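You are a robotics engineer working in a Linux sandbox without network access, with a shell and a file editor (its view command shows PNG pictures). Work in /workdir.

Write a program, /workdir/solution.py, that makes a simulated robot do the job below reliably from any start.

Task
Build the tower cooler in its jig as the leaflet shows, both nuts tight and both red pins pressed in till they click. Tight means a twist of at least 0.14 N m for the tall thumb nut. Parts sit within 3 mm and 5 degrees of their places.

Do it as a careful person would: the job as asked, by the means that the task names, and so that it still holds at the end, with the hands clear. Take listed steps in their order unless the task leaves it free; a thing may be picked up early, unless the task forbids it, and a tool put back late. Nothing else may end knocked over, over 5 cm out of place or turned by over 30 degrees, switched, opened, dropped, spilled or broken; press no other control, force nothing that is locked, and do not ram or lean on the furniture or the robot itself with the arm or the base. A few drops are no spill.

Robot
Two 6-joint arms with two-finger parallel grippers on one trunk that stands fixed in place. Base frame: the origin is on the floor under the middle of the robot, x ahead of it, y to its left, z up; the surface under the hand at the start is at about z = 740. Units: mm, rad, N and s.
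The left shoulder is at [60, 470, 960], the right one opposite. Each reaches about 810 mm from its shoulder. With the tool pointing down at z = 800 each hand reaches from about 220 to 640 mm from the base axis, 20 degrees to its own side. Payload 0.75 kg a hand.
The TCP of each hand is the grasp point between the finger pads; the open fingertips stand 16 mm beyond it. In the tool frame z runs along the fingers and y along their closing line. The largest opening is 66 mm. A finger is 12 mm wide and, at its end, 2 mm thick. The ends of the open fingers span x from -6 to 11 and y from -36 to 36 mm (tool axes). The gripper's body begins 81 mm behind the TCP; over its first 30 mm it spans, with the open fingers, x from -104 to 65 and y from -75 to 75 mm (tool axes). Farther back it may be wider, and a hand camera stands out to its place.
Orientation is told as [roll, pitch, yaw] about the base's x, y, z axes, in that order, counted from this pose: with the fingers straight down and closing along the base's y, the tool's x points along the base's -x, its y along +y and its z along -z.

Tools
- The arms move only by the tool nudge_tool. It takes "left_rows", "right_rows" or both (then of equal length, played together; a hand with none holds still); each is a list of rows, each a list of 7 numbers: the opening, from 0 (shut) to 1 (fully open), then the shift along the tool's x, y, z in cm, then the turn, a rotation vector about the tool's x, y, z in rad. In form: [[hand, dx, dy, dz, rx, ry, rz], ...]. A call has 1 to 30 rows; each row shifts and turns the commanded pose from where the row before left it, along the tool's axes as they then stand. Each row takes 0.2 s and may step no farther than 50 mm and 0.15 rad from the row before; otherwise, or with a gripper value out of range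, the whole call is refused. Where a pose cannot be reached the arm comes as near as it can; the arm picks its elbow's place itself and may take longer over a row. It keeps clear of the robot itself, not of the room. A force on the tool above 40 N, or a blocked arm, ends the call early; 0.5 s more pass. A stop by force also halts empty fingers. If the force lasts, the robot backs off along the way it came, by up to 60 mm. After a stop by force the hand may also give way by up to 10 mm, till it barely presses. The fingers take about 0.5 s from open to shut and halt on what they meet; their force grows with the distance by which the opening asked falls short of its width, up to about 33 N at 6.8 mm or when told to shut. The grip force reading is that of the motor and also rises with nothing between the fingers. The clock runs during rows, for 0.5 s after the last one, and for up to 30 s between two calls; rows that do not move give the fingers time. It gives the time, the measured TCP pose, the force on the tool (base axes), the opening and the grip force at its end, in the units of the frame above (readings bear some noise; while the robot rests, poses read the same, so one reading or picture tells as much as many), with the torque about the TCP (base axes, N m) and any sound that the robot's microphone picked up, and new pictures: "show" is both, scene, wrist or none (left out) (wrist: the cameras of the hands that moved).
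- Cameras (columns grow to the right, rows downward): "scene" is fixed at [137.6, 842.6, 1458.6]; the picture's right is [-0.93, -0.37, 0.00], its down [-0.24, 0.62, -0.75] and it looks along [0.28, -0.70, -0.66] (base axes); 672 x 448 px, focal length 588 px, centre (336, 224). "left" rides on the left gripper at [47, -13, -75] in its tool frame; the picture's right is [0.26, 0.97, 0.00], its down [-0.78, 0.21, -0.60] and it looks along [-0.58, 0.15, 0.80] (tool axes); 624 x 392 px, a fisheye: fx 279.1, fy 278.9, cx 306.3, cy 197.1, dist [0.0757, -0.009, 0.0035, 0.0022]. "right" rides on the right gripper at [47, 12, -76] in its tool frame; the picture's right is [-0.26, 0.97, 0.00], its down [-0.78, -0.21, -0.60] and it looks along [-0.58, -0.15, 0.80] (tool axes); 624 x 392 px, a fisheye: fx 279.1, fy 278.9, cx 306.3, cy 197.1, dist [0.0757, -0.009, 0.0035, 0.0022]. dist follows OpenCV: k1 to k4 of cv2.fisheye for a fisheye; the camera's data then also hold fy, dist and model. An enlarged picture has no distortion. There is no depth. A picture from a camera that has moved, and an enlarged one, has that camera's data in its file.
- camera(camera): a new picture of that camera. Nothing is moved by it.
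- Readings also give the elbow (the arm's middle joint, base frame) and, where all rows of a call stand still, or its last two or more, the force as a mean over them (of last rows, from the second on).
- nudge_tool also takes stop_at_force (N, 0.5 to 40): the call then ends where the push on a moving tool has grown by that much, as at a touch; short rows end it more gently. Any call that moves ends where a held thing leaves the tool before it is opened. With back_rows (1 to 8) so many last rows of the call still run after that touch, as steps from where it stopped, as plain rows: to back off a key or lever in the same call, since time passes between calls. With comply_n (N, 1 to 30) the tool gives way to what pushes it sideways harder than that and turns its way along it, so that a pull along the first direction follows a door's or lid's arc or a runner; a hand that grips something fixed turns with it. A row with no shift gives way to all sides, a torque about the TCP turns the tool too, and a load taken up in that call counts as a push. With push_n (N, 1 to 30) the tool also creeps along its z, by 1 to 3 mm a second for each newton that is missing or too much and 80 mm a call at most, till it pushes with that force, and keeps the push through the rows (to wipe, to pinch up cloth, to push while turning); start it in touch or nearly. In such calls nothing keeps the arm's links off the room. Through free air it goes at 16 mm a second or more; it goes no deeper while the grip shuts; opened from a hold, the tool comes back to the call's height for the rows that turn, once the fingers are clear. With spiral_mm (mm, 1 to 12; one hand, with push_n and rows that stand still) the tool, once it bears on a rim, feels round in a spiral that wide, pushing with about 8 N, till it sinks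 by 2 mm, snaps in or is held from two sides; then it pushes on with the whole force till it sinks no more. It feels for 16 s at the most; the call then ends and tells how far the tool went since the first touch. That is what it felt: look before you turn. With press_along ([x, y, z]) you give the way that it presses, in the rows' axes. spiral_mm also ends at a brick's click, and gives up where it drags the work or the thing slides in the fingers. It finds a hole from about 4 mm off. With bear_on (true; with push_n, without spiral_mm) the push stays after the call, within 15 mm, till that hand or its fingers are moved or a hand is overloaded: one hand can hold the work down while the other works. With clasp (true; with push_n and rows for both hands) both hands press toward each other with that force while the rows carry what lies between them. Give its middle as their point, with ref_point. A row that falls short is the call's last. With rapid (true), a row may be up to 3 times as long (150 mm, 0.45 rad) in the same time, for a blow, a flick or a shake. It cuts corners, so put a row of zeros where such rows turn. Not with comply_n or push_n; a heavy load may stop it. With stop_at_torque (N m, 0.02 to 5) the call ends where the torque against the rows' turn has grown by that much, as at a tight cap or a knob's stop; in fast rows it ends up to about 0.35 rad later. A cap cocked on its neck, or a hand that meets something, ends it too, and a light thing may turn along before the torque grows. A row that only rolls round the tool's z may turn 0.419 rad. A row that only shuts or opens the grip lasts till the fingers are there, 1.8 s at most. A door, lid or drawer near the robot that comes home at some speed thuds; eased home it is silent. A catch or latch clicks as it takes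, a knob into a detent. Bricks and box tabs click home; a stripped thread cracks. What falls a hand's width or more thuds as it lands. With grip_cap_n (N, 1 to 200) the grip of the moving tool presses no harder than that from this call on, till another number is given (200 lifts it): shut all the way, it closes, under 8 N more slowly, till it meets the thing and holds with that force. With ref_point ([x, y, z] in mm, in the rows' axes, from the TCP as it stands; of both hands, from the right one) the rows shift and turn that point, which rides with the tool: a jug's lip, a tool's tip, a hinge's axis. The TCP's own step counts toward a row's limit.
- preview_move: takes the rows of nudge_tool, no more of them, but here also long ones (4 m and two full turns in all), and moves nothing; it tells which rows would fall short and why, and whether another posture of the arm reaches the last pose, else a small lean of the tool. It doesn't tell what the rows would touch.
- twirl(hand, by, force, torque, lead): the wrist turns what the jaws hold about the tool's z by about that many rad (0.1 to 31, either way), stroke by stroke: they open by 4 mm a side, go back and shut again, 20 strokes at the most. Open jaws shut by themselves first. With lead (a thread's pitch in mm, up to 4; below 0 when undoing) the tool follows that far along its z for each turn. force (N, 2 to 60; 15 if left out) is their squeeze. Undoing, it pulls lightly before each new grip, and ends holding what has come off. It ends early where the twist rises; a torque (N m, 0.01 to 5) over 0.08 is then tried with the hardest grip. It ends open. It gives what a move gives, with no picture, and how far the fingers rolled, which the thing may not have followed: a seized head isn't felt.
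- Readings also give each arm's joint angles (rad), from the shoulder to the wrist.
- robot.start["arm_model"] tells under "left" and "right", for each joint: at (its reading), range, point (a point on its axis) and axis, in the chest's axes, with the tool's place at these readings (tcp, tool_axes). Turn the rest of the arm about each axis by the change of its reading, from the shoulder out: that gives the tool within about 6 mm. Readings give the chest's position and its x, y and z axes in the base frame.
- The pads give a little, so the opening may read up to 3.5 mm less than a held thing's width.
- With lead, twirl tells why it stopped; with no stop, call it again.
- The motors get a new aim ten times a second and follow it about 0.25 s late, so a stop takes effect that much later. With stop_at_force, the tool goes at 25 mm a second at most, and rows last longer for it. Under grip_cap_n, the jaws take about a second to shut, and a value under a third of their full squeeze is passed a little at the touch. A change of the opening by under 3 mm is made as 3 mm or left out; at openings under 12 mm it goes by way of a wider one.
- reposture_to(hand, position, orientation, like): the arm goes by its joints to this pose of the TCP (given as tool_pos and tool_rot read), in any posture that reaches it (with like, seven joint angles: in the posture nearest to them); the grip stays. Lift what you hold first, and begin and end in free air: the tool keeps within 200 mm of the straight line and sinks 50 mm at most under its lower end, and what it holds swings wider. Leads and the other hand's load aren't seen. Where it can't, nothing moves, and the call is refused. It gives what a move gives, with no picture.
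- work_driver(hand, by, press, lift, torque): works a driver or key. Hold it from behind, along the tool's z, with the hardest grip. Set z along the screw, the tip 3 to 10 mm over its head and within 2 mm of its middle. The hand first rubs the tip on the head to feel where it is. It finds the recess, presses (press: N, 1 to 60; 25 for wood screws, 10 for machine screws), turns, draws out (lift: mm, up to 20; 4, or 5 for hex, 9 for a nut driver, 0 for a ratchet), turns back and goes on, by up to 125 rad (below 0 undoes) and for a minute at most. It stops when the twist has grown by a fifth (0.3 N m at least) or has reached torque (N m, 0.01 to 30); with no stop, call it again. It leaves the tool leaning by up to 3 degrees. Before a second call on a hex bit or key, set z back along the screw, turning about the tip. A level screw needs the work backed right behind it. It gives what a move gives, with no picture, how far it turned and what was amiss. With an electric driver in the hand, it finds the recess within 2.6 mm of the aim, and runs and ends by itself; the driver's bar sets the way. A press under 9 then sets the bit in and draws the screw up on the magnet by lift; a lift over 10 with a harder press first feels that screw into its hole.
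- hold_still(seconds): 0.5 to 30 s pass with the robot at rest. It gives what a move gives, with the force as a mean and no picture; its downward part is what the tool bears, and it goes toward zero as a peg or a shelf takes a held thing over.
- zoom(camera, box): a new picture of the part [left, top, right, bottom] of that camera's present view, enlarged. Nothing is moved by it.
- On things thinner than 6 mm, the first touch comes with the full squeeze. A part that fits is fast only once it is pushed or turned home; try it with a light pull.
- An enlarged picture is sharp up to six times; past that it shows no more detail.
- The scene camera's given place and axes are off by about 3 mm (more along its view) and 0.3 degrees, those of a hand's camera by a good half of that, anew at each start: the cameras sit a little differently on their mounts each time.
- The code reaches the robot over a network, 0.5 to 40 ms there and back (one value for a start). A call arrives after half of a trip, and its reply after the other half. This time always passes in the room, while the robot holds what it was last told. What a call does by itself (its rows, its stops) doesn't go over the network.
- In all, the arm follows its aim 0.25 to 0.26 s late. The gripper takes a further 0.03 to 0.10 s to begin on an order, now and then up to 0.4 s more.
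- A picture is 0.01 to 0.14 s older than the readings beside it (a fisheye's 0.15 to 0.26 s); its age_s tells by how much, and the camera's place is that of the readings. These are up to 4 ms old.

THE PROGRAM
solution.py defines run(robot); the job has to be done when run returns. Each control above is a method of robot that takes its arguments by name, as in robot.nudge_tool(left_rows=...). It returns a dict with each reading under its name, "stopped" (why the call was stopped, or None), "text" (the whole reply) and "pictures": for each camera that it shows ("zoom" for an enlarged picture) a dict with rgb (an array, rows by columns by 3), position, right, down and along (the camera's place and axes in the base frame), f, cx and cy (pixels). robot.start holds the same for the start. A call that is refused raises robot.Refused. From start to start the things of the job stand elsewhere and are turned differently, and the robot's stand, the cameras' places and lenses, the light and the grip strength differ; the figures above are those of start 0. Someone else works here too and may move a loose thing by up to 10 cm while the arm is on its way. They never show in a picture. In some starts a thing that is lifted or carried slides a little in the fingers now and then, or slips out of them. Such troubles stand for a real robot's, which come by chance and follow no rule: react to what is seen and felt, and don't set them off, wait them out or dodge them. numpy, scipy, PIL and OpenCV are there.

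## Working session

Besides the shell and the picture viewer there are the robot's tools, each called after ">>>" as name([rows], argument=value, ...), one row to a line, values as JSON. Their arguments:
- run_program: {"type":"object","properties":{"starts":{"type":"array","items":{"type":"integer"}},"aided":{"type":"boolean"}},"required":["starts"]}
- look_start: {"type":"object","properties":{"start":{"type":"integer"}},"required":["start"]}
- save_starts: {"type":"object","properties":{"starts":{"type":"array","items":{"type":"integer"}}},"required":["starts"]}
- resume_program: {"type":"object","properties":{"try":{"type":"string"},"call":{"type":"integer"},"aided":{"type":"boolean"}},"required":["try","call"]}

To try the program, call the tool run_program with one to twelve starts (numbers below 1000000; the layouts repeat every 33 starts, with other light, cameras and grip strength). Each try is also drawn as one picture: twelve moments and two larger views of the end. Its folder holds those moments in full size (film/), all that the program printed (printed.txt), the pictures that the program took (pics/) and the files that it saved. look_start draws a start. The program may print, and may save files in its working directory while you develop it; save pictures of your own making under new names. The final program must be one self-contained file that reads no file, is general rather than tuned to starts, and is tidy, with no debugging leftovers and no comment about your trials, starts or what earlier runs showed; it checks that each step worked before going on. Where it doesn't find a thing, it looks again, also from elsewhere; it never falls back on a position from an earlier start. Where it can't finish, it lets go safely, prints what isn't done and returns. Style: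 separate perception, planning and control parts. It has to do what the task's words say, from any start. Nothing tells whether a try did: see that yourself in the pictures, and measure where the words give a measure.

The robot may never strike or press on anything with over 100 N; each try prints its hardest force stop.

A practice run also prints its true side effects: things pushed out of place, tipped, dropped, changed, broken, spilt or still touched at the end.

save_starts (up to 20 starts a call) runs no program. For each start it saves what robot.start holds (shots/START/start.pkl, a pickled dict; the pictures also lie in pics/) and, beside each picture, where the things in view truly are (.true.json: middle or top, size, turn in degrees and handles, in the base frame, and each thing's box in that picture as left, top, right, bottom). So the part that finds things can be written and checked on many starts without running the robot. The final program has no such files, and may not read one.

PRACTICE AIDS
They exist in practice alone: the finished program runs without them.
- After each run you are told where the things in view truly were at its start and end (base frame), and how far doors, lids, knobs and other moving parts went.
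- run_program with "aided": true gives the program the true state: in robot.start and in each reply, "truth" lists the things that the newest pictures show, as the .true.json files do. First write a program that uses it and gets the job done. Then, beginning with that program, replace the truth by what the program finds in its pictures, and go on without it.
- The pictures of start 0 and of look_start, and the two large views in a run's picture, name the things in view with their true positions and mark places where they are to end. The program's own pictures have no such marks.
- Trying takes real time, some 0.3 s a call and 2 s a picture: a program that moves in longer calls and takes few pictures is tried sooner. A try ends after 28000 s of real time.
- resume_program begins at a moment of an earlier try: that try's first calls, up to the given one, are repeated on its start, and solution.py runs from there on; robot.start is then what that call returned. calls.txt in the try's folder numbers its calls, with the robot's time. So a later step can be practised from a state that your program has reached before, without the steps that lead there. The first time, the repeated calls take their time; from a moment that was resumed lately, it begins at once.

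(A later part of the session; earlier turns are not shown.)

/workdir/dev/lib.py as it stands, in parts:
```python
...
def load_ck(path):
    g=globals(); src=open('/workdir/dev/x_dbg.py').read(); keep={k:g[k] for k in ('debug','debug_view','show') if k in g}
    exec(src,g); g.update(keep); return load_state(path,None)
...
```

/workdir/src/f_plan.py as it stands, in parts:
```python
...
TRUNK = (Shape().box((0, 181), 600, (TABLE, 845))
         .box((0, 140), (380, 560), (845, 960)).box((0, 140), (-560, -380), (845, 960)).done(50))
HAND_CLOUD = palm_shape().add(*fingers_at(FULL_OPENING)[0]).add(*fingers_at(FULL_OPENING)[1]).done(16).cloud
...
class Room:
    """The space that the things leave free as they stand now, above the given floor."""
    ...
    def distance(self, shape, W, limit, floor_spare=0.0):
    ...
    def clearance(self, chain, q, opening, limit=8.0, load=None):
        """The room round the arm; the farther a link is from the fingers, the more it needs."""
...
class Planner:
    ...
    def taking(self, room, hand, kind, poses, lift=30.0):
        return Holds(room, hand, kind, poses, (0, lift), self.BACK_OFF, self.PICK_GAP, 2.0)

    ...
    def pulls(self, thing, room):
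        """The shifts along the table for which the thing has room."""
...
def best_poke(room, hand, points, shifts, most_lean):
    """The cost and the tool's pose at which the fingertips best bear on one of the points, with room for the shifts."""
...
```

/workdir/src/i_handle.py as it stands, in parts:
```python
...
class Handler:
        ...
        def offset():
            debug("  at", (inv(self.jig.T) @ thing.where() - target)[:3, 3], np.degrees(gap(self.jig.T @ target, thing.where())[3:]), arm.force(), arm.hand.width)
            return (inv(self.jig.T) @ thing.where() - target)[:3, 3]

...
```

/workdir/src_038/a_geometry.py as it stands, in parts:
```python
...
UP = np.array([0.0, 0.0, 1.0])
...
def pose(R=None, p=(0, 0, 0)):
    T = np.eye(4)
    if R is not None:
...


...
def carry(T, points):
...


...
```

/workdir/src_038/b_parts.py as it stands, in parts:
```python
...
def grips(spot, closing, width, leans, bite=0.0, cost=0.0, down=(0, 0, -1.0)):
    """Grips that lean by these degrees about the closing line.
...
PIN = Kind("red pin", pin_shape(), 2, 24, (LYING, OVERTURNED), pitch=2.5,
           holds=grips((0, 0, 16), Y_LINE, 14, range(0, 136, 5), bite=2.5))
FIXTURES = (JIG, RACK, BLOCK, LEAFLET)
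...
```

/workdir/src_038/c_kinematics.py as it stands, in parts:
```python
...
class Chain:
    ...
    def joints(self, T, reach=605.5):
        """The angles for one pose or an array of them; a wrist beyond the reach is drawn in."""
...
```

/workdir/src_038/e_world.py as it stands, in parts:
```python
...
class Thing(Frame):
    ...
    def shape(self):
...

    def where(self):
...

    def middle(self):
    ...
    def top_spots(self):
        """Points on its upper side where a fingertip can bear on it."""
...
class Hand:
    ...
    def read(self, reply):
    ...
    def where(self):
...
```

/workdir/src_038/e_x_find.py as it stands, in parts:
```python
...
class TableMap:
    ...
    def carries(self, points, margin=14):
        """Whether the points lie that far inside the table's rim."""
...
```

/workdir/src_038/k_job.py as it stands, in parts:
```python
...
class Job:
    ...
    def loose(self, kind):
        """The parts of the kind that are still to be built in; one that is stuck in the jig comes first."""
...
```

View /workdir/runs/041_start20/film.png

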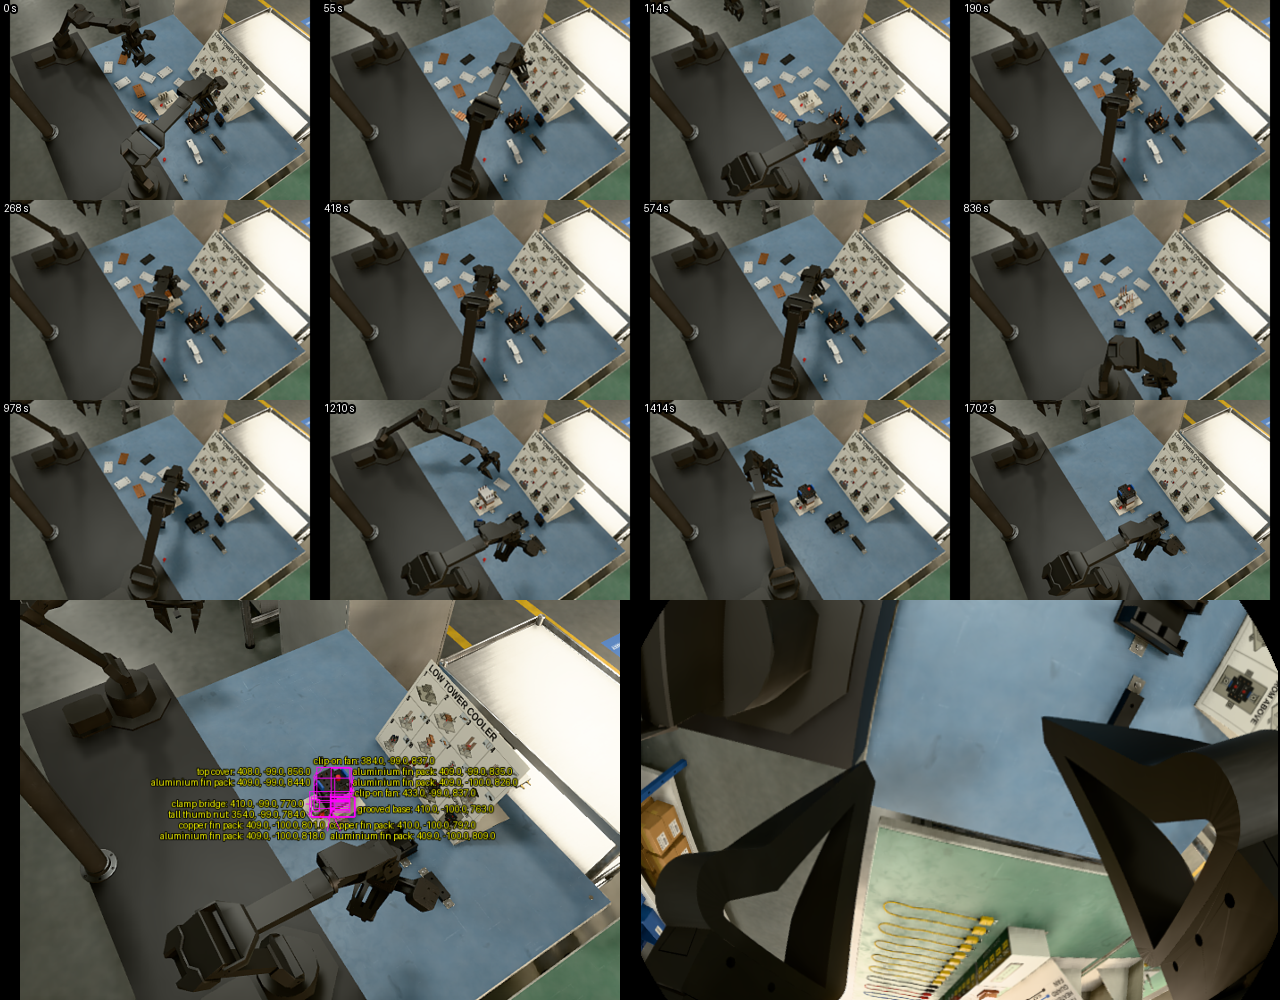

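```bash
cd /workdir; cat > /tmp/d8.py <<'E'
exec(open('/workdir/dev/lib.py').read())
job=load_ck('/workdir/runs/041_start22/ck_08.pkl'); w=job.world
th=job.loose(job.to_do[0].kind)[0]; print(th.middle(), carry(th.where(),th.shape.corners).min(0),carry(th.where(),th.shape.corners).max(0))
room=Room(w,[th]); h=w.hands[0]
H=job.planner.taking(room,h,th.kind,[th.where()])
print('finite',np.isfinite(H.cost).sum())
for g in range(len(H.grips)):
    for t in range(H.cost.shape[2]):
        if np.isfinite(H.cost[0,g,t]):
            T=H.tools[0,g,t]; q=h.chain.joints(T); wide=min(H.grips[g].width+10,66)
            print(g,t,'w',H.grips[g].width,'cost %.1f'%H.cost[0,g,t],'z',T[:3,2].round(2),'x',T[:3,0].round(2),'trunk %.1f'%(TRUNK.distance(carry(h.chain.pose(q-h.chain.offset.value),HAND_CLOUD),30)),'load %.1f'%TRUNK.distance(carry(th.where(),th.shape.corners),30),'all %.1f'%room.clearance(h.chain,q,wide,8))
print('pulls',len(job.planner.pulls(th,room)), job.scout.table.carries(th.middle(),14), job.scout.table.carries(th.middle(),5))
print(best_poke(room,h,th.top_spots(),(30*UP,0*UP),52)[0])
job=load_ck('/workdir/runs/041_start20/ck_18.pkl'); w=job.world
for t in w.things:
    if t.kind in (PIN,)+FIXTURES: print(t.kind,t.middle().round(),t.parent and t.parent.kind)
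E
python3 /tmp/d8.py; grep -n "COPPER\|def plate\|PLATES =" src/b_parts.py; sed -n 140,190p src/b_parts.py; grep -n "TRUNK" src/*.py
```

```text
[204.69 210.79 744.2 ] [174.46 163.11 739.96] [234.93 258.47 748.45]
finite 356
0 0 w 50 cost 0.0 z [-0.  0. -1.] x [-0.12  0.99  0.  ] trunk -38.4 load -6.5 all -40.4
0 1 w 50 cost 0.1 z [-0.  0. -1.] x [ 0.12 -0.99 -0.  ] trunk -38.0 load -6.5 all -40.0
1 0 w 50 cost 0.1 z [-0.  0. -1.] x [ 0.12 -0.99 -0.  ] trunk -38.0 load -6.5 all -40.0
1 1 w 50 cost 0.0 z [-0.  0. -1.] x [-0.12  0.99  0.  ] trunk -38.4 load -6.5 all -40.4
2 0 w 50 cost 0.5 z [ 0.01 -0.12 -0.99] x [-0.12  0.99 -0.12] trunk -40.3 load -6.5 all -42.3
2 1 w 50 cost 0.6 z [-0.02  0.12 -0.99] x [ 0.12 -0.99 -0.12] trunk -36.4 load -6.5 all -38.4
3 0 w 50 cost 0.5 z [ 0.01 -0.12 -0.99] x [ 0.12 -0.99  0.12] trunk -40.0 load -6.5 all -42.0
3 1 w 50 cost 0.0 z [-0.02  0.12 -0.99] x [-0.12  0.99  0.12] trunk -36.8 load -6.5 all -38.8
4 0 w 50 cost 0.0 z [-0.02  0.12 -0.99] x [-0.12  0.99  0.12] trunk -36.8 load -6.5 all -38.8
4 1 w 50 cost 0.5 z [ 0.01 -0.12 -0.99] x [ 0.12 -0.99  0.12] trunk -40.0 load -6.5 all -42.0
5 0 w 50 cost 0.6 z [-0.02  0.12 -0.99] x [ 0.12 -0.99 -0.12] trunk -36.4 load -6.5 all -38.4
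5 1 w 50 cost 0.5 z [ 0.01 -0.12 -0.99] x [-0.12  0.99 -0.12] trunk -40.3 load -6.5 all -42.3
6 0 w 50 cost 2.0 z [ 0.03 -0.24 -0.97] x [-0.12  0.96 -0.24] trunk -42.8 load -6.5 all -44.8
6 1 w 50 cost 1.1 z [-0.03  0.24 -0.97] x [ 0.12 -0.96 -0.24] trunk -35.0 load -6.5 all -37.0
7 0 w 50 cost 2.0 z [ 0.03 -0.24 -0.97] x [ 0.12 -0.96  0.24] trunk -42.5 load -6.5 all -44.5
7 1 w 50 cost 0.1 z [-0.03  0.24 -0.97] x [-0.12  0.96  0.24] trunk -35.4 load -6.5 all -37.4
8 0 w 50 cost 0.1 z [-0.03  0.24 -0.97] x [-0.12  0.96  0.24] trunk -35.4 load -6.5 all -37.4
8 1 w 50 cost 2.0 z [ 0.03 -0.24 -0.97] x [ 0.12 -0.96  0.24] trunk -42.5 load -6.5 all -44.5
9 0 w 50 cost 1.1 z [-0.03  0.24 -0.97] x [ 0.12 -0.96 -0.24] trunk -35.0 load -6.5 all -37.0
9 1 w 50 cost 2.0 z [ 0.03 -0.24 -0.97] x [-0.12  0.96 -0.24] trunk -42.8 load -6.5 all -44.8
10 0 w 50 cost 3.0 z [ 0.04 -0.36 -0.93] x [-0.11  0.93 -0.36] trunk -43.3 load -6.5 all -45.3
10 1 w 50 cost 1.6 z [-0.04  0.36 -0.93] x [ 0.11 -0.93 -0.36] trunk -33.7 load -6.5 all -35.7
11 0 w 50 cost 3.0 z [ 0.04 -0.36 -0.93] x [ 0.11 -0.93  0.36] trunk -43.0 load -6.5 all -45.0
11 1 w 50 cost 0.3 z [-0.04  0.36 -0.93] x [-0.11  0.93  0.36] trunk -33.9 load -6.5 all -35.9
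12 0 w 50 cost 0.3 z [-0.04  0.36 -0.93] x [-0.11  0.93  0.36] trunk -33.9 load -6.5 all -35.9
12 1 w 50 cost 3.0 z [ 0.04 -0.36 -0.93] x [ 0.11 -0.93  0.36] trunk -43.0 load -6.5 all -45.0
13 0 w 50 cost 1.6 z [-0.04  0.36 -0.93] x [ 0.11 -0.93 -0.36] trunk -33.7 load -6.5 all -35.7
13 1 w 50 cost 3.0 z [ 0.04 -0.36 -0.93] x [-0.11  0.93 -0.36] trunk -43.3 load -6.5 all -45.3
14 0 w 50 cost 2.8 z [ 0.06 -0.47 -0.88] x [-0.11  0.88 -0.47] trunk -43.2 load -6.5 all -45.2
14 1 w 50 cost 2.1 z [-0.06  0.47 -0.88] x [ 0.11 -0.88 -0.47] trunk -32.8 load -6.5 all -34.8
15 0 w 50 cost 2.8 z [ 0.06 -0.47 -0.88] x [ 0.11 -0.88  0.47] trunk -43.3 load -6.5 all -45.3
15 1 w 50 cost 0.5 z [-0.06  0.47 -0.88] x [-0.11  0.88  0.47] trunk -32.8 load -6.5 all -34.8
16 0 w 50 cost 0.5 z [-0.06  0.47 -0.88] x [-0.11  0.88  0.47] trunk -32.8 load -6.5 all -34.8
16 1 w 50 cost 2.8 z [ 0.06 -0.47 -0.88] x [ 0.11 -0.88  0.47] trunk -43.3 load -6.5 all -45.3
17 0 w 50 cost 2.1 z [-0.06  0.47 -0.88] x [ 0.11 -0.88 -0.47] trunk -32.8 load -6.5 all -34.8
17 1 w 50 cost 2.8 z [ 0.06 -0.47 -0.88] x [-0.11  0.88 -0.47] trunk -43.2 load -6.5 all -45.2
18 1 w 50 cost 2.6 z [-0.07  0.57 -0.82] x [ 0.1  -0.81 -0.57] trunk -39.8 load -6.5 all -41.8
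19 0 w 50 cost 3.6 z [ 0.07 -0.57 -0.82] x [ 0.1  -0.81  0.57] trunk -43.7 load -6.5 all -45.7
19 1 w 50 cost 0.8 z [-0.07  0.57 -0.82] x [-0.1   0.81  0.57] trunk -39.8 load -6.5 all -41.8
20 0 w 50 cost 0.8 z [-0.07  0.57 -0.82] x [-0.1   0.81  0.57] trunk -39.8 load -6.5 all -41.8
20 1 w 50 cost 3.6 z [ 0.07 -0.57 -0.82] x [ 0.1  -0.81  0.57] trunk -43.7 load -6.5 all -45.7
21 0 w 50 cost 2.6 z [-0.07  0.57 -0.82] x [ 0.1  -0.81 -0.57] trunk -39.8 load -6.5 all -41.8
22 1 w 50 cost 3.0 z [-0.08  0.66 -0.74] x [ 0.09 -0.74 -0.67] trunk -40.9 load -6.5 all -42.9
23 1 w 50 cost 1.1 z [-0.08  0.66 -0.74] x [-0.09  0.74  0.67] trunk -40.9 load -6.5 all -42.9
24 0 w 50 cost 1.1 z [-0.08  0.66 -0.74] x [-0.09  0.74  0.67] trunk -40.9 load -6.5 all -42.9
25 0 w 50 cost 3.0 z [-0.08  0.66 -0.74] x [ 0.09 -0.74 -0.67] trunk -40.9 load -6.5 all -42.9
26 0 w 50 cost 0.0 z [-0.  0. -1.] x [-0.12  0.99  0.  ] trunk -36.9 load -6.5 all -38.9
26 1 w 50 cost 0.1 z [-0.  0. -1.] x [ 0.12 -0.99 -0.  ] trunk -39.6 load -6.5 all -41.6
27 0 w 50 cost 0.2 z [-0.  0. -1.] x [ 0.12 -0.99 -0.  ] trunk -36.5 load -6.5 all -38.5
27 1 w 50 cost 0.0 z [-0.  0. -1.] x [-0.12  0.99  0.  ] trunk -39.9 load -6.5 all -41.9
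28 0 w 50 cost 0.4 z [ 0.01 -0.12 -0.99] x [-0.12  0.99 -0.12] trunk -38.7 load -6.5 all -40.7
28 1 w 50 cost 0.6 z [-0.02  0.12 -0.99] x [ 0.12 -0.99 -0.12] trunk -37.9 load -6.5 all -39.9
29 0 w 50 cost 0.4 z [ 0.01 -0.12 -0.99] x [ 0.12 -0.99  0.12] trunk -38.4 load -6.5 all -40.4
29 1 w 50 cost 0.0 z [-0.02  0.12 -0.99] x [-0.12  0.99  0.12] trunk -38.3 load -6.5 all -40.3
30 0 w 50 cost 0.0 z [-0.02  0.12 -0.99] x [-0.12  0.99  0.12] trunk -35.3 load -6.5 all -37.3
30 1 w 50 cost 0.6 z [ 0.01 -0.12 -0.99] x [ 0.12 -0.99  0.12] trunk -41.5 load -6.5 all -43.5
31 0 w 50 cost 0.7 z [-0.02  0.12 -0.99] x [ 0.12 -0.99 -0.12] trunk -35.0 load -6.5 all -37.0
31 1 w 50 cost 0.6 z [ 0.01 -0.12 -0.99] x [-0.12  0.99 -0.12] trunk -41.9 load -6.5 all -43.9
32 0 w 50 cost 1.8 z [ 0.03 -0.24 -0.97] x [-0.12  0.96 -0.24] trunk -41.2 load -6.5 all -43.2
32 1 w 50 cost 1.1 z [-0.03  0.24 -0.97] x [ 0.12 -0.96 -0.24] trunk -36.5 load -6.5 all -38.5
33 0 w 50 cost 1.8 z [ 0.03 -0.24 -0.97] x [ 0.12 -0.96  0.24] trunk -40.8 load -6.5 all -42.8
33 1 w 50 cost 0.1 z [-0.03  0.24 -0.97] x [-0.12  0.96  0.24] trunk -35.7 load -6.5 all -37.7
34 0 w 50 cost 0.1 z [-0.03  0.24 -0.97] x [-0.12  0.96  0.24] trunk -33.9 load -6.5 all -35.9
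34 1 w 50 cost 2.2 z [ 0.03 -0.24 -0.97] x [ 0.12 -0.96  0.24] trunk -44.1 load -6.5 all -46.1
35 0 w 50 cost 1.2 z [-0.03  0.24 -0.97] x [ 0.12 -0.96 -0.24] trunk -33.5 load -6.5 all -35.5
35 1 w 50 cost 2.2 z [ 0.03 -0.24 -0.97] x [-0.12  0.96 -0.24] trunk -44.5 load -6.5 all -46.5
36 1 w 50 cost 1.6 z [-0.04  0.36 -0.93] x [ 0.11 -0.93 -0.36] trunk -35.0 load -6.5 all -37.0
37 1 w 50 cost 0.3 z [-0.04  0.36 -0.93] x [-0.11  0.93  0.36] trunk -34.0 load -6.5 all -36.0
38 0 w 50 cost 0.3 z [-0.04  0.36 -0.93] x [-0.11  0.93  0.36] trunk -32.6 load -6.5 all -34.6
38 1 w 50 cost 3.1 z [ 0.04 -0.36 -0.93] x [ 0.11 -0.93  0.36] trunk -44.1 load -6.5 all -46.1
39 0 w 50 cost 1.7 z [-0.04  0.36 -0.93] x [ 0.11 -0.93 -0.36] trunk -32.2 load -6.5 all -34.2
39 1 w 50 cost 3.1 z [ 0.04 -0.36 -0.93] x [-0.11  0.93 -0.36] trunk -44.5 load -6.5 all -46.5
40 0 w 50 cost 2.6 z [ 0.06 -0.47 -0.88] x [-0.11  0.88 -0.47] trunk -41.9 load -6.5 all -43.9
40 1 w 50 cost 2.1 z [-0.06  0.47 -0.88] x [ 0.11 -0.88 -0.47] trunk -33.9 load -6.5 all -35.9
41 0 w 50 cost 2.6 z [ 0.06 -0.47 -0.88] x [ 0.11 -0.88  0.47] trunk -42.1 load -6.5 all -44.1
41 1 w 50 cost 0.5 z [-0.06  0.47 -0.88] x [-0.11  0.88  0.47] trunk -32.9 load -6.5 all -34.9
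42 0 w 50 cost 0.5 z [-0.06  0.47 -0.88] x [-0.11  0.88  0.47] trunk -32.9 load -6.5 all -34.9
42 1 w 50 cost 3.0 z [ 0.06 -0.47 -0.88] x [ 0.11 -0.88  0.47] trunk -44.7 load -6.5 all -46.7
43 0 w 50 cost 2.1 z [-0.06  0.47 -0.88] x [ 0.11 -0.88 -0.47] trunk -32.9 load -6.5 all -34.9
43 1 w 50 cost 3.1 z [ 0.06 -0.47 -0.88] x [-0.11  0.88 -0.47] trunk -44.5 load -6.5 all -46.5
44 0 w 50 cost 4.5 z [ 0.07 -0.57 -0.82] x [-0.1   0.81 -0.57] trunk -42.3 load -6.5 all -44.3
44 1 w 50 cost 2.6 z [-0.07  0.57 -0.82] x [ 0.1  -0.81 -0.57] trunk -39.8 load -6.5 all -41.8
45 0 w 50 cost 3.3 z [ 0.07 -0.57 -0.82] x [ 0.1  -0.81  0.57] trunk -42.4 load -6.5 all -44.4
45 1 w 50 cost 0.8 z [-0.07  0.57 -0.82] x [-0.1   0.81  0.57] trunk -39.8 load -6.5 all -41.8
46 0 w 50 cost 0.8 z [-0.07  0.57 -0.82] x [-0.1   0.81  0.57] trunk -39.9 load -6.5 all -41.9
47 0 w 50 cost 2.6 z [-0.07  0.57 -0.82] x [ 0.1  -0.81 -0.57] trunk -39.9 load -6.5 all -41.9
48 1 w 50 cost 3.1 z [-0.08  0.66 -0.74] x [ 0.09 -0.74 -0.67] trunk -42.4 load -6.5 all -44.4
49 1 w 50 cost 1.1 z [-0.08  0.66 -0.74] x [-0.09  0.74  0.67] trunk -42.4 load -6.5 all -44.4
50 0 w 50 cost 1.1 z [-0.08  0.66 -0.74] x [-0.09  0.74  0.67] trunk -39.5 load -6.5 all -41.5
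51 0 w 50 cost 3.0 z [-0.08  0.66 -0.74] x [ 0.09 -0.74 -0.67] trunk -39.5 load -6.5 all -41.5
52 0 w 50 cost 0.0 z [-0.  0. -1.] x [-0.12  0.99  0.  ] trunk -39.9 load -6.5 all -41.9
52 1 w 50 cost 0.2 z [-0.  0. -1.] x [ 0.12 -0.99 -0.  ] trunk -36.5 load -6.5 all -38.5
53 0 w 50 cost 0.1 z [-0.  0. -1.] x [ 0.12 -0.99 -0.  ] trunk -39.6 load -6.5 all -41.6
53 1 w 50 cost 0.0 z [-0.  0. -1.] x [-0.12  0.99  0.  ] trunk -36.9 load -6.5 all -38.9
54 0 w 50 cost 0.6 z [ 0.01 -0.12 -0.99] x [-0.12  0.99 -0.12] trunk -41.9 load -6.5 all -43.9
54 1 w 50 cost 0.7 z [-0.02  0.12 -0.99] x [ 0.12 -0.99 -0.12] trunk -35.0 load -6.5 all -37.0
55 0 w 50 cost 0.6 z [ 0.01 -0.12 -0.99] x [ 0.12 -0.99  0.12] trunk -41.5 load -6.5 all -43.5
55 1 w 50 cost 0.0 z [-0.02  0.12 -0.99] x [-0.12  0.99  0.12] trunk -35.3 load -6.5 all -37.3
56 0 w 50 cost 0.0 z [-0.02  0.12 -0.99] x [-0.12  0.99  0.12] trunk -38.3 load -6.5 all -40.3
56 1 w 50 cost 0.4 z [ 0.01 -0.12 -0.99] x [ 0.12 -0.99  0.12] trunk -38.4 load -6.5 all -40.4
57 0 w 50 cost 0.6 z [-0.02  0.12 -0.99] x [ 0.12 -0.99 -0.12] trunk -37.9 load -6.5 all -39.9
57 1 w 50 cost 0.4 z [ 0.01 -0.12 -0.99] x [-0.12  0.99 -0.12] trunk -38.7 load -6.5 all -40.7
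58 0 w 50 cost 2.2 z [ 0.03 -0.24 -0.97] x [-0.12  0.96 -0.24] trunk -44.5 load -6.5 all -46.5
58 1 w 50 cost 1.2 z [-0.03  0.24 -0.97] x [ 0.12 -0.96 -0.24] trunk -33.5 load -6.5 all -35.5
59 0 w 50 cost 2.2 z [ 0.03 -0.24 -0.97] x [ 0.12 -0.96  0.24] trunk -44.1 load -6.5 all -46.1
59 1 w 50 cost 0.1 z [-0.03  0.24 -0.97] x [-0.12  0.96  0.24] trunk -33.9 load -6.5 all -35.9
60 0 w 50 cost 0.1 z [-0.03  0.24 -0.97] x [-0.12  0.96  0.24] trunk -35.7 load -6.5 all -37.7
60 1 w 50 cost 1.8 z [ 0.03 -0.24 -0.97] x [ 0.12 -0.96  0.24] trunk -40.8 load -6.5 all -42.8
61 0 w 50 cost 1.1 z [-0.03  0.24 -0.97] x [ 0.12 -0.96 -0.24] trunk -36.5 load -6.5 all -38.5
61 1 w 50 cost 1.8 z [ 0.03 -0.24 -0.97] x [-0.12  0.96 -0.24] trunk -41.2 load -6.5 all -43.2
62 0 w 50 cost 3.1 z [ 0.04 -0.36 -0.93] x [-0.11  0.93 -0.36] trunk -44.5 load -6.5 all -46.5
62 1 w 50 cost 1.7 z [-0.04  0.36 -0.93] x [ 0.11 -0.93 -0.36] trunk -32.2 load -6.5 all -34.2
63 0 w 50 cost 3.1 z [ 0.04 -0.36 -0.93] x [ 0.11 -0.93  0.36] trunk -44.1 load -6.5 all -46.1
63 1 w 50 cost 0.3 z [-0.04  0.36 -0.93] x [-0.11  0.93  0.36] trunk -32.6 load -6.5 all -34.6
64 0 w 50 cost 0.3 z [-0.04  0.36 -0.93] x [-0.11  0.93  0.36] trunk -34.0 load -6.5 all -36.0
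65 0 w 50 cost 1.6 z [-0.04  0.36 -0.93] x [ 0.11 -0.93 -0.36] trunk -35.0 load -6.5 all -37.0
66 0 w 50 cost 3.1 z [ 0.06 -0.47 -0.88] x [-0.11  0.88 -0.47] trunk -44.5 load -6.5 all -46.5
66 1 w 50 cost 2.1 z [-0.06  0.47 -0.88] x [ 0.11 -0.88 -0.47] trunk -32.9 load -6.5 all -34.9
67 0 w 50 cost 3.0 z [ 0.06 -0.47 -0.88] x [ 0.11 -0.88  0.47] trunk -44.7 load -6.5 all -46.7
67 1 w 50 cost 0.5 z [-0.06  0.47 -0.88] x [-0.11  0.88  0.47] trunk -32.9 load -6.5 all -34.9
68 0 w 50 cost 0.5 z [-0.06  0.47 -0.88] x [-0.11  0.88  0.47] trunk -32.9 load -6.5 all -34.9
68 1 w 50 cost 2.6 z [ 0.06 -0.47 -0.88] x [ 0.11 -0.88  0.47] trunk -42.1 load -6.5 all -44.1
69 0 w 50 cost 2.1 z [-0.06  0.47 -0.88] x [ 0.11 -0.88 -0.47] trunk -33.9 load -6.5 all -35.9
69 1 w 50 cost 2.6 z [ 0.06 -0.47 -0.88] x [-0.11  0.88 -0.47] trunk -41.9 load -6.5 all -43.9
70 1 w 50 cost 2.6 z [-0.07  0.57 -0.82] x [ 0.1  -0.81 -0.57] trunk -39.9 load -6.5 all -41.9
71 1 w 50 cost 0.8 z [-0.07  0.57 -0.82] x [-0.1   0.81  0.57] trunk -39.9 load -6.5 all -41.9
72 0 w 50 cost 0.8 z [-0.07  0.57 -0.82] x [-0.1   0.81  0.57] trunk -39.8 load -6.5 all -41.8
72 1 w 50 cost 3.3 z [ 0.07 -0.57 -0.82] x [ 0.1  -0.81  0.57] trunk -42.4 load -6.5 all -44.4
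73 0 w 50 cost 2.6 z [-0.07  0.57 -0.82] x [ 0.1  -0.81 -0.57] trunk -39.8 load -6.5 all -41.8
73 1 w 50 cost 4.5 z [ 0.07 -0.57 -0.82] x [-0.1   0.81 -0.57] trunk -42.3 load -6.5 all -44.3
74 1 w 50 cost 3.0 z [-0.08  0.66 -0.74] x [ 0.09 -0.74 -0.67] trunk -39.5 load -6.5 all -41.5
75 1 w 50 cost 1.1 z [-0.08  0.66 -0.74] x [-0.09  0.74  0.67] trunk -39.5 load -6.5 all -41.5
76 0 w 50 cost 1.1 z [-0.08  0.66 -0.74] x [-0.09  0.74  0.67] trunk -42.4 load -6.5 all -44.4
77 0 w 50 cost 3.1 z [-0.08  0.66 -0.74] x [ 0.09 -0.74 -0.67] trunk -42.4 load -6.5 all -44.4
78 0 w 50 cost 0.0 z [-0.  0. -1.] x [-0.12  0.99  0.  ] trunk -38.4 load -6.5 all -40.4
78 1 w 50 cost 0.1 z [-0.  0. -1.] x [ 0.12 -0.99 -0.  ] trunk -38.0 load -6.5 all -40.0
79 0 w 50 cost 0.1 z [-0.  0. -1.] x [ 0.12 -0.99 -0.  ] trunk -38.0 load -6.5 all -40.0
79 1 w 50 cost 0.0 z [-0.  0. -1.] x [-0.12  0.99  0.  ] trunk -38.4 load -6.5 all -40.4
80 0 w 50 cost 0.4 z [ 0.01 -0.12 -0.99] x [-0.12  0.99 -0.12] trunk -40.3 load -6.5 all -42.3
80 1 w 50 cost 0.6 z [-0.02  0.12 -0.99] x [ 0.12 -0.99 -0.12] trunk -36.1 load -6.5 all -38.1
81 0 w 50 cost 0.4 z [ 0.01 -0.12 -0.99] x [ 0.12 -0.99  0.12] trunk -39.9 load -6.5 all -41.9
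81 1 w 50 cost 0.0 z [-0.02  0.12 -0.99] x [-0.12  0.99  0.12] trunk -35.6 load -6.5 all -37.6
82 0 w 50 cost 0.0 z [-0.02  0.12 -0.99] x [-0.12  0.99  0.12] trunk -35.6 load -6.5 all -37.6
82 1 w 50 cost 0.4 z [ 0.01 -0.12 -0.99] x [ 0.12 -0.99  0.12] trunk -39.9 load -6.5 all -41.9
83 0 w 50 cost 0.6 z [-0.02  0.12 -0.99] x [ 0.12 -0.99 -0.12] trunk -36.1 load -6.5 all -38.1
83 1 w 50 cost 0.4 z [ 0.01 -0.12 -0.99] x [-0.12  0.99 -0.12] trunk -40.3 load -6.5 all -42.3
84 0 w 50 cost 1.9 z [ 0.03 -0.24 -0.97] x [-0.12  0.96 -0.24] trunk -42.7 load -6.5 all -44.7
84 1 w 50 cost 1.1 z [-0.03  0.24 -0.97] x [ 0.12 -0.96 -0.24] trunk -33.7 load -6.5 all -35.7
85 0 w 50 cost 1.9 z [ 0.03 -0.24 -0.97] x [ 0.12 -0.96  0.24] trunk -42.4 load -6.5 all -44.4
85 1 w 50 cost 0.1 z [-0.03  0.24 -0.97] x [-0.12  0.96  0.24] trunk -33.7 load -6.5 all -35.7
86 0 w 50 cost 0.1 z [-0.03  0.24 -0.97] x [-0.12  0.96  0.24] trunk -33.7 load -6.5 all -35.7
86 1 w 50 cost 1.9 z [ 0.03 -0.24 -0.97] x [ 0.12 -0.96  0.24] trunk -42.4 load -6.5 all -44.4
87 0 w 50 cost 1.1 z [-0.03  0.24 -0.97] x [ 0.12 -0.96 -0.24] trunk -33.7 load -6.5 all -35.7
87 1 w 50 cost 1.9 z [ 0.03 -0.24 -0.97] x [-0.12  0.96 -0.24] trunk -42.7 load -6.5 all -44.7
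88 0 w 50 cost 3.0 z [ 0.04 -0.36 -0.93] x [-0.11  0.93 -0.36] trunk -43.5 load -6.5 all -45.5
88 1 w 50 cost 1.6 z [-0.04  0.36 -0.93] x [ 0.11 -0.93 -0.36] trunk -32.5 load -6.5 all -34.5
89 0 w 50 cost 3.0 z [ 0.04 -0.36 -0.93] x [ 0.11 -0.93  0.36] trunk -43.1 load -6.5 all -45.1
89 1 w 50 cost 0.3 z [-0.04  0.36 -0.93] x [-0.11  0.93  0.36] trunk -32.5 load -6.5 all -34.5
90 0 w 50 cost 0.3 z [-0.04  0.36 -0.93] x [-0.11  0.93  0.36] trunk -32.5 load -6.5 all -34.5
< truncated lines 162-238 >
... -6.5 all -40.1
135 0 w 50 cost 0.5 z [-0.02  0.12 -0.99] x [ 0.12 -0.99 -0.12] trunk -36.9 load -6.5 all -38.9
135 1 w 50 cost 0.3 z [ 0.01 -0.12 -0.99] x [-0.12  0.99 -0.12] trunk -38.4 load -6.5 all -40.4
136 0 w 50 cost 2.1 z [ 0.03 -0.24 -0.97] x [-0.12  0.96 -0.24] trunk -44.6 load -6.5 all -46.6
136 1 w 50 cost 1.2 z [-0.03  0.24 -0.97] x [ 0.12 -0.96 -0.24] trunk -33.3 load -6.5 all -35.3
137 0 w 50 cost 2.1 z [ 0.03 -0.24 -0.97] x [ 0.12 -0.96  0.24] trunk -44.3 load -6.5 all -46.3
137 1 w 50 cost 0.1 z [-0.03  0.24 -0.97] x [-0.12  0.96  0.24] trunk -32.8 load -6.5 all -34.8
138 0 w 50 cost 0.1 z [-0.03  0.24 -0.97] x [-0.12  0.96  0.24] trunk -35.5 load -6.5 all -37.5
138 1 w 50 cost 1.7 z [ 0.03 -0.24 -0.97] x [ 0.12 -0.96  0.24] trunk -40.5 load -6.5 all -42.5
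139 0 w 50 cost 1.1 z [-0.03  0.24 -0.97] x [ 0.12 -0.96 -0.24] trunk -35.4 load -6.5 all -37.4
139 1 w 50 cost 1.7 z [ 0.03 -0.24 -0.97] x [-0.12  0.96 -0.24] trunk -40.8 load -6.5 all -42.8
140 0 w 50 cost 3.1 z [ 0.04 -0.36 -0.93] x [-0.11  0.93 -0.36] trunk -44.8 load -6.5 all -46.8
140 1 w 50 cost 1.7 z [-0.04  0.36 -0.93] x [ 0.11 -0.93 -0.36] trunk -32.0 load -6.5 all -34.0
141 0 w 50 cost 3.1 z [ 0.04 -0.36 -0.93] x [ 0.11 -0.93  0.36] trunk -44.5 load -6.5 all -46.5
141 1 w 50 cost 0.3 z [-0.04  0.36 -0.93] x [-0.11  0.93  0.36] trunk -30.9 load -6.5 all -32.9
142 0 w 50 cost 0.3 z [-0.04  0.36 -0.93] x [-0.11  0.93  0.36] trunk -34.2 load -6.5 all -36.2
143 0 w 50 cost 1.6 z [-0.04  0.36 -0.93] x [ 0.11 -0.93 -0.36] trunk -34.2 load -6.5 all -36.2
144 0 w 50 cost 3.0 z [ 0.06 -0.47 -0.88] x [-0.11  0.88 -0.47] trunk -44.0 load -6.5 all -46.0
144 1 w 50 cost 2.1 z [-0.06  0.47 -0.88] x [ 0.11 -0.88 -0.47] trunk -30.8 load -6.5 all -32.8
145 0 w 50 cost 3.0 z [ 0.06 -0.47 -0.88] x [ 0.11 -0.88  0.47] trunk -43.7 load -6.5 all -45.7
145 1 w 50 cost 0.5 z [-0.06  0.47 -0.88] x [-0.11  0.88  0.47] trunk -30.1 load -6.5 all -32.1
146 0 w 50 cost 0.5 z [-0.06  0.47 -0.88] x [-0.11  0.88  0.47] trunk -33.1 load -6.5 all -35.1
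146 1 w 50 cost 2.6 z [ 0.06 -0.47 -0.88] x [ 0.11 -0.88  0.47] trunk -41.9 load -6.5 all -43.9
147 0 w 50 cost 2.1 z [-0.06  0.47 -0.88] x [ 0.11 -0.88 -0.47] trunk -33.1 load -6.5 all -35.1
147 1 w 50 cost 2.6 z [ 0.06 -0.47 -0.88] x [-0.11  0.88 -0.47] trunk -41.8 load -6.5 all -43.8
148 1 w 50 cost 2.6 z [-0.07  0.57 -0.82] x [ 0.1  -0.81 -0.57] trunk -36.9 load -6.5 all -38.9
149 1 w 50 cost 0.8 z [-0.07  0.57 -0.82] x [-0.1   0.81  0.57] trunk -36.9 load -6.5 all -38.9
150 0 w 50 cost 0.8 z [-0.07  0.57 -0.82] x [-0.1   0.81  0.57] trunk -36.8 load -6.5 all -38.8
150 1 w 50 cost 3.2 z [ 0.07 -0.57 -0.82] x [ 0.1  -0.81  0.57] trunk -42.2 load -6.5 all -44.2
151 0 w 50 cost 2.6 z [-0.07  0.57 -0.82] x [ 0.1  -0.81 -0.57] trunk -36.8 load -6.5 all -38.8
151 1 w 50 cost 4.2 z [ 0.07 -0.57 -0.82] x [-0.1   0.81 -0.57] trunk -42.1 load -6.5 all -44.1
152 1 w 50 cost 3.0 z [-0.08  0.66 -0.74] x [ 0.09 -0.74 -0.67] trunk -39.3 load -6.5 all -41.3
153 1 w 50 cost 1.1 z [-0.08  0.66 -0.74] x [-0.09  0.74  0.67] trunk -39.3 load -6.5 all -41.3
154 0 w 50 cost 1.1 z [-0.08  0.66 -0.74] x [-0.09  0.74  0.67] trunk -42.6 load -6.5 all -44.6
155 0 w 50 cost 3.0 z [-0.08  0.66 -0.74] x [ 0.09 -0.74 -0.67] trunk -42.6 load -6.5 all -44.6
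156 0 w 50 cost 0.0 z [-0.  0. -1.] x [-0.12  0.99  0.  ] trunk -35.1 load -6.5 all -37.1
156 1 w 50 cost 0.0 z [-0.  0. -1.] x [ 0.12 -0.99 -0.  ] trunk -41.4 load -6.5 all -43.4
157 0 w 50 cost 0.2 z [-0.  0. -1.] x [ 0.12 -0.99 -0.  ] trunk -34.7 load -6.5 all -36.7
157 1 w 50 cost 0.0 z [-0.  0. -1.] x [-0.12  0.99  0.  ] trunk -41.5 load -6.5 all -43.5
158 0 w 50 cost 0.2 z [ 0.01 -0.12 -0.99] x [-0.12  0.99 -0.12] trunk -36.9 load -6.5 all -38.9
158 1 w 50 cost 0.5 z [-0.02  0.12 -0.99] x [ 0.12 -0.99 -0.12] trunk -38.4 load -6.5 all -40.4
159 0 w 50 cost 0.2 z [ 0.01 -0.12 -0.99] x [ 0.12 -0.99  0.12] trunk -36.5 load -6.5 all -38.5
159 1 w 50 cost 0.0 z [-0.02  0.12 -0.99] x [-0.12  0.99  0.12] trunk -38.4 load -6.5 all -40.4
160 0 w 50 cost 0.0 z [-0.02  0.12 -0.99] x [-0.12  0.99  0.12] trunk -33.6 load -6.5 all -35.6
160 1 w 50 cost 0.8 z [ 0.01 -0.12 -0.99] x [ 0.12 -0.99  0.12] trunk -43.4 load -6.5 all -45.4
161 0 w 50 cost 0.7 z [-0.02  0.12 -0.99] x [ 0.12 -0.99 -0.12] trunk -33.2 load -6.5 all -35.2
161 1 w 50 cost 0.8 z [ 0.01 -0.12 -0.99] x [-0.12  0.99 -0.12] trunk -43.8 load -6.5 all -45.8
162 0 w 50 cost 1.6 z [ 0.03 -0.24 -0.97] x [-0.12  0.96 -0.24] trunk -39.2 load -6.5 all -41.2
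162 1 w 50 cost 1.0 z [-0.03  0.24 -0.97] x [ 0.12 -0.96 -0.24] trunk -36.9 load -6.5 all -38.9
163 0 w 50 cost 1.6 z [ 0.03 -0.24 -0.97] x [ 0.12 -0.96  0.24] trunk -38.9 load -6.5 all -40.9
163 1 w 50 cost 0.1 z [-0.03  0.24 -0.97] x [-0.12  0.96  0.24] trunk -37.0 load -6.5 all -39.0
164 0 w 50 cost 0.1 z [-0.03  0.24 -0.97] x [-0.12  0.96  0.24] trunk -32.2 load -6.5 all -34.2
165 0 w 50 cost 1.2 z [-0.03  0.24 -0.97] x [ 0.12 -0.96 -0.24] trunk -31.8 load -6.5 all -33.8
166 1 w 50 cost 1.6 z [-0.04  0.36 -0.93] x [ 0.11 -0.93 -0.36] trunk -35.7 load -6.5 all -37.7
167 1 w 50 cost 0.3 z [-0.04  0.36 -0.93] x [-0.11  0.93  0.36] trunk -35.7 load -6.5 all -37.7
168 0 w 50 cost 0.3 z [-0.04  0.36 -0.93] x [-0.11  0.93  0.36] trunk -30.9 load -6.5 all -32.9
168 1 w 50 cost 3.2 z [ 0.04 -0.36 -0.93] x [ 0.11 -0.93  0.36] trunk -45.5 load -6.5 all -47.5
169 0 w 50 cost 1.7 z [-0.04  0.36 -0.93] x [ 0.11 -0.93 -0.36] trunk -30.5 load -6.5 all -32.5
169 1 w 50 cost 3.2 z [ 0.04 -0.36 -0.93] x [-0.11  0.93 -0.36] trunk -45.9 load -6.5 all -47.9
170 0 w 50 cost 2.6 z [ 0.06 -0.47 -0.88] x [-0.11  0.88 -0.47] trunk -40.5 load -6.5 all -42.5
170 1 w 50 cost 2.1 z [-0.06  0.47 -0.88] x [ 0.11 -0.88 -0.47] trunk -34.5 load -6.5 all -36.5
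171 0 w 50 cost 2.6 z [ 0.06 -0.47 -0.88] x [ 0.11 -0.88  0.47] trunk -40.6 load -6.5 all -42.6
171 1 w 50 cost 0.5 z [-0.06  0.47 -0.88] x [-0.11  0.88  0.47] trunk -34.5 load -6.5 all -36.5
172 0 w 50 cost 0.5 z [-0.06  0.47 -0.88] x [-0.11  0.88  0.47] trunk -32.2 load -6.5 all -34.2
172 1 w 50 cost 3.3 z [ 0.06 -0.47 -0.88] x [ 0.11 -0.88  0.47] trunk -45.8 load -6.5 all -47.8
173 0 w 50 cost 2.1 z [-0.06  0.47 -0.88] x [ 0.11 -0.88 -0.47] trunk -32.2 load -6.5 all -34.2
173 1 w 50 cost 3.6 z [ 0.06 -0.47 -0.88] x [-0.11  0.88 -0.47] trunk -45.3 load -6.5 all -47.3
174 0 w 50 cost 3.8 z [ 0.07 -0.57 -0.82] x [-0.1   0.81 -0.57] trunk -40.7 load -6.5 all -42.7
174 1 w 50 cost 2.6 z [-0.07  0.57 -0.82] x [ 0.1  -0.81 -0.57] trunk -38.9 load -6.5 all -40.9
175 0 w 50 cost 3.0 z [ 0.07 -0.57 -0.82] x [ 0.1  -0.81  0.57] trunk -40.8 load -6.5 all -42.8
175 1 w 50 cost 0.8 z [-0.07  0.57 -0.82] x [-0.1   0.81  0.57] trunk -38.9 load -6.5 all -40.9
176 0 w 50 cost 0.8 z [-0.07  0.57 -0.82] x [-0.1   0.81  0.57] trunk -38.8 load -6.5 all -40.8
177 0 w 50 cost 2.6 z [-0.07  0.57 -0.82] x [ 0.1  -0.81 -0.57] trunk -38.8 load -6.5 all -40.8
178 1 w 50 cost 3.1 z [-0.08  0.66 -0.74] x [ 0.09 -0.74 -0.67] trunk -44.0 load -6.5 all -46.0
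179 0 w 50 cost 4.2 z [ 0.08 -0.66 -0.74] x [ 0.09 -0.74  0.67] trunk -44.2 load -6.5 all -46.2
179 1 w 50 cost 1.1 z [-0.08  0.66 -0.74] x [-0.09  0.74  0.67] trunk -44.0 load -6.5 all -46.0
180 0 w 50 cost 1.1 z [-0.08  0.66 -0.74] x [-0.09  0.74  0.67] trunk -37.8 load -6.5 all -39.8
181 0 w 50 cost 3.0 z [-0.08  0.66 -0.74] x [ 0.09 -0.74 -0.67] trunk -37.8 load -6.5 all -39.8
182 0 w 50 cost 0.0 z [-0.  0. -1.] x [-0.12  0.99  0.  ] trunk -41.5 load -6.5 all -43.5
182 1 w 50 cost 0.2 z [-0.  0. -1.] x [ 0.12 -0.99 -0.  ] trunk -34.7 load -6.5 all -36.7
183 0 w 50 cost 0.0 z [-0.  0. -1.] x [ 0.12 -0.99 -0.  ] trunk -41.4 load -6.5 all -43.4
183 1 w 50 cost 0.0 z [-0.  0. -1.] x [-0.12  0.99  0.  ] trunk -35.1 load -6.5 all -37.1
184 0 w 50 cost 0.8 z [ 0.01 -0.12 -0.99] x [-0.12  0.99 -0.12] trunk -43.8 load -6.5 all -45.8
184 1 w 50 cost 0.7 z [-0.02  0.12 -0.99] x [ 0.12 -0.99 -0.12] trunk -33.2 load -6.5 all -35.2
185 0 w 50 cost 0.8 z [ 0.01 -0.12 -0.99] x [ 0.12 -0.99  0.12] trunk -43.4 load -6.5 all -45.4
185 1 w 50 cost 0.0 z [-0.02  0.12 -0.99] x [-0.12  0.99  0.12] trunk -33.6 load -6.5 all -35.6
186 0 w 50 cost 0.0 z [-0.02  0.12 -0.99] x [-0.12  0.99  0.12] trunk -38.4 load -6.5 all -40.4
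186 1 w 50 cost 0.2 z [ 0.01 -0.12 -0.99] x [ 0.12 -0.99  0.12] trunk -36.5 load -6.5 all -38.5
187 0 w 50 cost 0.5 z [-0.02  0.12 -0.99] x [ 0.12 -0.99 -0.12] trunk -38.4 load -6.5 all -40.4
187 1 w 50 cost 0.2 z [ 0.01 -0.12 -0.99] x [-0.12  0.99 -0.12] trunk -36.9 load -6.5 all -38.9
188 1 w 50 cost 1.2 z [-0.03  0.24 -0.97] x [ 0.12 -0.96 -0.24] trunk -31.8 load -6.5 all -33.8
189 1 w 50 cost 0.1 z [-0.03  0.24 -0.97] x [-0.12  0.96  0.24] trunk -32.2 load -6.5 all -34.2
190 0 w 50 cost 0.1 z [-0.03  0.24 -0.97] x [-0.12  0.96  0.24] trunk -37.0 load -6.5 all -39.0
190 1 w 50 cost 1.6 z [ 0.03 -0.24 -0.97] x [ 0.12 -0.96  0.24] trunk -38.9 load -6.5 all -40.9
191 0 w 50 cost 1.0 z [-0.03  0.24 -0.97] x [ 0.12 -0.96 -0.24] trunk -36.9 load -6.5 all -38.9
191 1 w 50 cost 1.6 z [ 0.03 -0.24 -0.97] x [-0.12  0.96 -0.24] trunk -39.2 load -6.5 all -41.2
192 0 w 50 cost 3.2 z [ 0.04 -0.36 -0.93] x [-0.11  0.93 -0.36] trunk -45.9 load -6.5 all -47.9
192 1 w 50 cost 1.7 z [-0.04  0.36 -0.93] x [ 0.11 -0.93 -0.36] trunk -30.5 load -6.5 all -32.5
193 0 w 50 cost 3.2 z [ 0.04 -0.36 -0.93] x [ 0.11 -0.93  0.36] trunk -45.5 load -6.5 all -47.5
193 1 w 50 cost 0.3 z [-0.04  0.36 -0.93] x [-0.11  0.93  0.36] trunk -30.9 load -6.5 all -32.9
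194 0 w 50 cost 0.3 z [-0.04  0.36 -0.93] x [-0.11  0.93  0.36] trunk -35.7 load -6.5 all -37.7
195 0 w 50 cost 1.6 z [-0.04  0.36 -0.93] x [ 0.11 -0.93 -0.36] trunk -35.7 load -6.5 all -37.7
196 0 w 50 cost 3.6 z [ 0.06 -0.47 -0.88] x [-0.11  0.88 -0.47] trunk -45.3 load -6.5 all -47.3
196 1 w 50 cost 2.1 z [-0.06  0.47 -0.88] x [ 0.11 -0.88 -0.47] trunk -32.2 load -6.5 all -34.2
197 0 w 50 cost 3.3 z [ 0.06 -0.47 -0.88] x [ 0.11 -0.88  0.47] trunk -45.8 load -6.5 all -47.8
197 1 w 50 cost 0.5 z [-0.06  0.47 -0.88] x [-0.11  0.88  0.47] trunk -32.2 load -6.5 all -34.2
198 0 w 50 cost 0.5 z [-0.06  0.47 -0.88] x [-0.11  0.88  0.47] trunk -34.5 load -6.5 all -36.5
198 1 w 50 cost 2.6 z [ 0.06 -0.47 -0.88] x [ 0.11 -0.88  0.47] trunk -40.6 load -6.5 all -42.6
199 0 w 50 cost 2.1 z [-0.06  0.47 -0.88] x [ 0.11 -0.88 -0.47] trunk -34.5 load -6.5 all -36.5
199 1 w 50 cost 2.6 z [ 0.06 -0.47 -0.88] x [-0.11  0.88 -0.47] trunk -40.5 load -6.5 all -42.5
200 1 w 50 cost 2.6 z [-0.07  0.57 -0.82] x [ 0.1  -0.81 -0.57] trunk -38.8 load -6.5 all -40.8
201 1 w 50 cost 0.8 z [-0.07  0.57 -0.82] x [-0.1   0.81  0.57] trunk -38.8 load -6.5 all -40.8
202 0 w 50 cost 0.8 z [-0.07  0.57 -0.82] x [-0.1   0.81  0.57] trunk -38.9 load -6.5 all -40.9
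202 1 w 50 cost 3.0 z [ 0.07 -0.57 -0.82] x [ 0.1  -0.81  0.57] trunk -40.8 load -6.5 all -42.8
203 0 w 50 cost 2.6 z [-0.07  0.57 -0.82] x [ 0.1  -0.81 -0.57] trunk -38.9 load -6.5 all -40.9
203 1 w 50 cost 3.8 z [ 0.07 -0.57 -0.82] x [-0.1   0.81 -0.57] trunk -40.7 load -6.5 all -42.7
204 1 w 50 cost 3.0 z [-0.08  0.66 -0.74] x [ 0.09 -0.74 -0.67] trunk -37.8 load -6.5 all -39.8
205 1 w 50 cost 1.1 z [-0.08  0.66 -0.74] x [-0.09  0.74  0.67] trunk -37.8 load -6.5 all -39.8
206 0 w 50 cost 1.1 z [-0.08  0.66 -0.74] x [-0.09  0.74  0.67] trunk -44.0 load -6.5 all -46.0
206 1 w 50 cost 4.2 z [ 0.08 -0.66 -0.74] x [ 0.09 -0.74  0.67] trunk -44.2 load -6.5 all -46.2
207 0 w 50 cost 3.1 z [-0.08  0.66 -0.74] x [ 0.09 -0.74 -0.67] trunk -44.0 load -6.5 all -46.0
pulls 123 True True
inf
jig [416. -95. 763.] None
leaflet [ 745. -170.  906.] None
pipe rack [ 488. -294.  758.] None
pin block [ 513. -450.  748.] None
red pin [432. -94. 861.] jig
78:def plate_shape(height, hole):
215:COPPER_PACK = Kind("copper pack", plate_shape(8.4, 3.35), 2, holds=PLATE_GRIPS)
228:PACKS = (COPPER_PACK, ALUMINIUM_PACK)
229:PLATES = (*PACKS, COVER)
258:    plates = [COPPER_PACK] * 2 + [ALUMINIUM_PACK] * 5 + [COVER]


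def grips(spot, closing, width, leans, bite=0.0, cost=0.0, down=(0, 0, -1.0)):
    """Grips that lean by these degrees about the closing line.

    The fingertips end `bite` beyond the spot; without one, their lower corners are level with it."""
    found, closing, down = [], np.array(closing, float), np.array(down, float)
    for lean in rad(np.array(leans, float)):
        z = rot_vec(closing * lean) @ down
        tip = spot + (bite * z if bite else -5.5 * abs(np.sin(lean)) * down)
        for y in (closing, -closing):
            found.append(Grip(pose(np.c_[np.cross(y, z), y, z], tip - FINGER_TIP * z), width, cost))
    return found


class Kind:
    """A sort of thing.

    `turns` counts the turns about z that leave the shape as it was; `rests` are its poses on a table,
    the usual one first."""

    def __init__(self, name, shape, count=1, turns=2, rests=(pose(),), holds=(), pitch=3.5):
        self.name, self.shape, self.count = name, shape.done(pitch), count
        self.rests = [shift(z=-carry(rest, self.shape.corners)[:, 2].min()) @ rest for rest in rests]
        self.twins = np.array([pose(rot_z(2 * np.pi * k / turns)) for k in range(turns)])
        self.round = turns > 2
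        self.foot = self.shape.cloud[self.shape.cloud[:, 2] < 12][::3]
        self.grips = [Grip(grip.T, grip.width, grip.cost + self.blindness(grip)) for grip in holds]

    def blindness(self, grip):
        """How badly the hand's camera sees the held part: its foot hidden by the fingers, or a round one end on."""
        hidden = [np.any([finger.hides(carry(inv(U), eye), carry(inv(grip.T @ U), self.foot), 1.0)
                          for finger, U in fingers_at(grip.width)], axis=0) for eye in CAMERA_PLACES]
        aside = np.arccos(abs(unit(carry(grip.T, CAMERA_PLACES[0]) - self.shape.middle)[2]))
        return 8 * np.mean(hidden) ** 2 + 12 * self.round * np.exp(-(aside / rad(32)) ** 2)

    def nearest_rest(self, W):
        """The way to rest on a table that is nearest to the pose W."""
        return max((rest @ twin for rest in self.rests for twin in self.twins), key=lambda rest: rest[2, :3] @ W[2, :3])

    def __repr__(self):
        return self.name


UPRIGHT, LYING, ON_SIDE, OVERTURNED = pose(), pose(rot_y(rad(90))), pose(rot_x(rad(90))), pose(rot_x(np.pi))
X_LINE, Y_LINE, Z_LINE = np.eye(3)
LEANS = (0, -7, 7, -14, 14, -21, 21, -28, 28, -35, 35, -42, 42)
SIDE_LEANS = np.array([50, 62, 76, 90, 105, 120])
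PLATE_GRIPS = [g for y in (0, -12, 12) for g in grips((0, y, 1.2), X_LINE, 50, LEANS, cost=abs(y) / 8)]
PLATE_GRIPS += [g for y, z in ((0, 4.2), (-14, 4.2), (14, 4.2), (-26, 2), (26, 2))
                for g in grips((0, y, z), X_LINE, 50, LEANS, cost=5 + abs(y) / 8)]
src/f_plan.py:11:TRUNK = (Shape().box((0, 181), 600, (TABLE, 845))
src/f_plan.py:50:        limit = TRUNK.distance(carry(chain.pose(q - chain.offset.value), HAND_CLOUD), limit + 2) - 2
src/f_plan.py:53:            limit = TRUNK.distance(carry(T @ load.T, load.shape.corners), limit)
```

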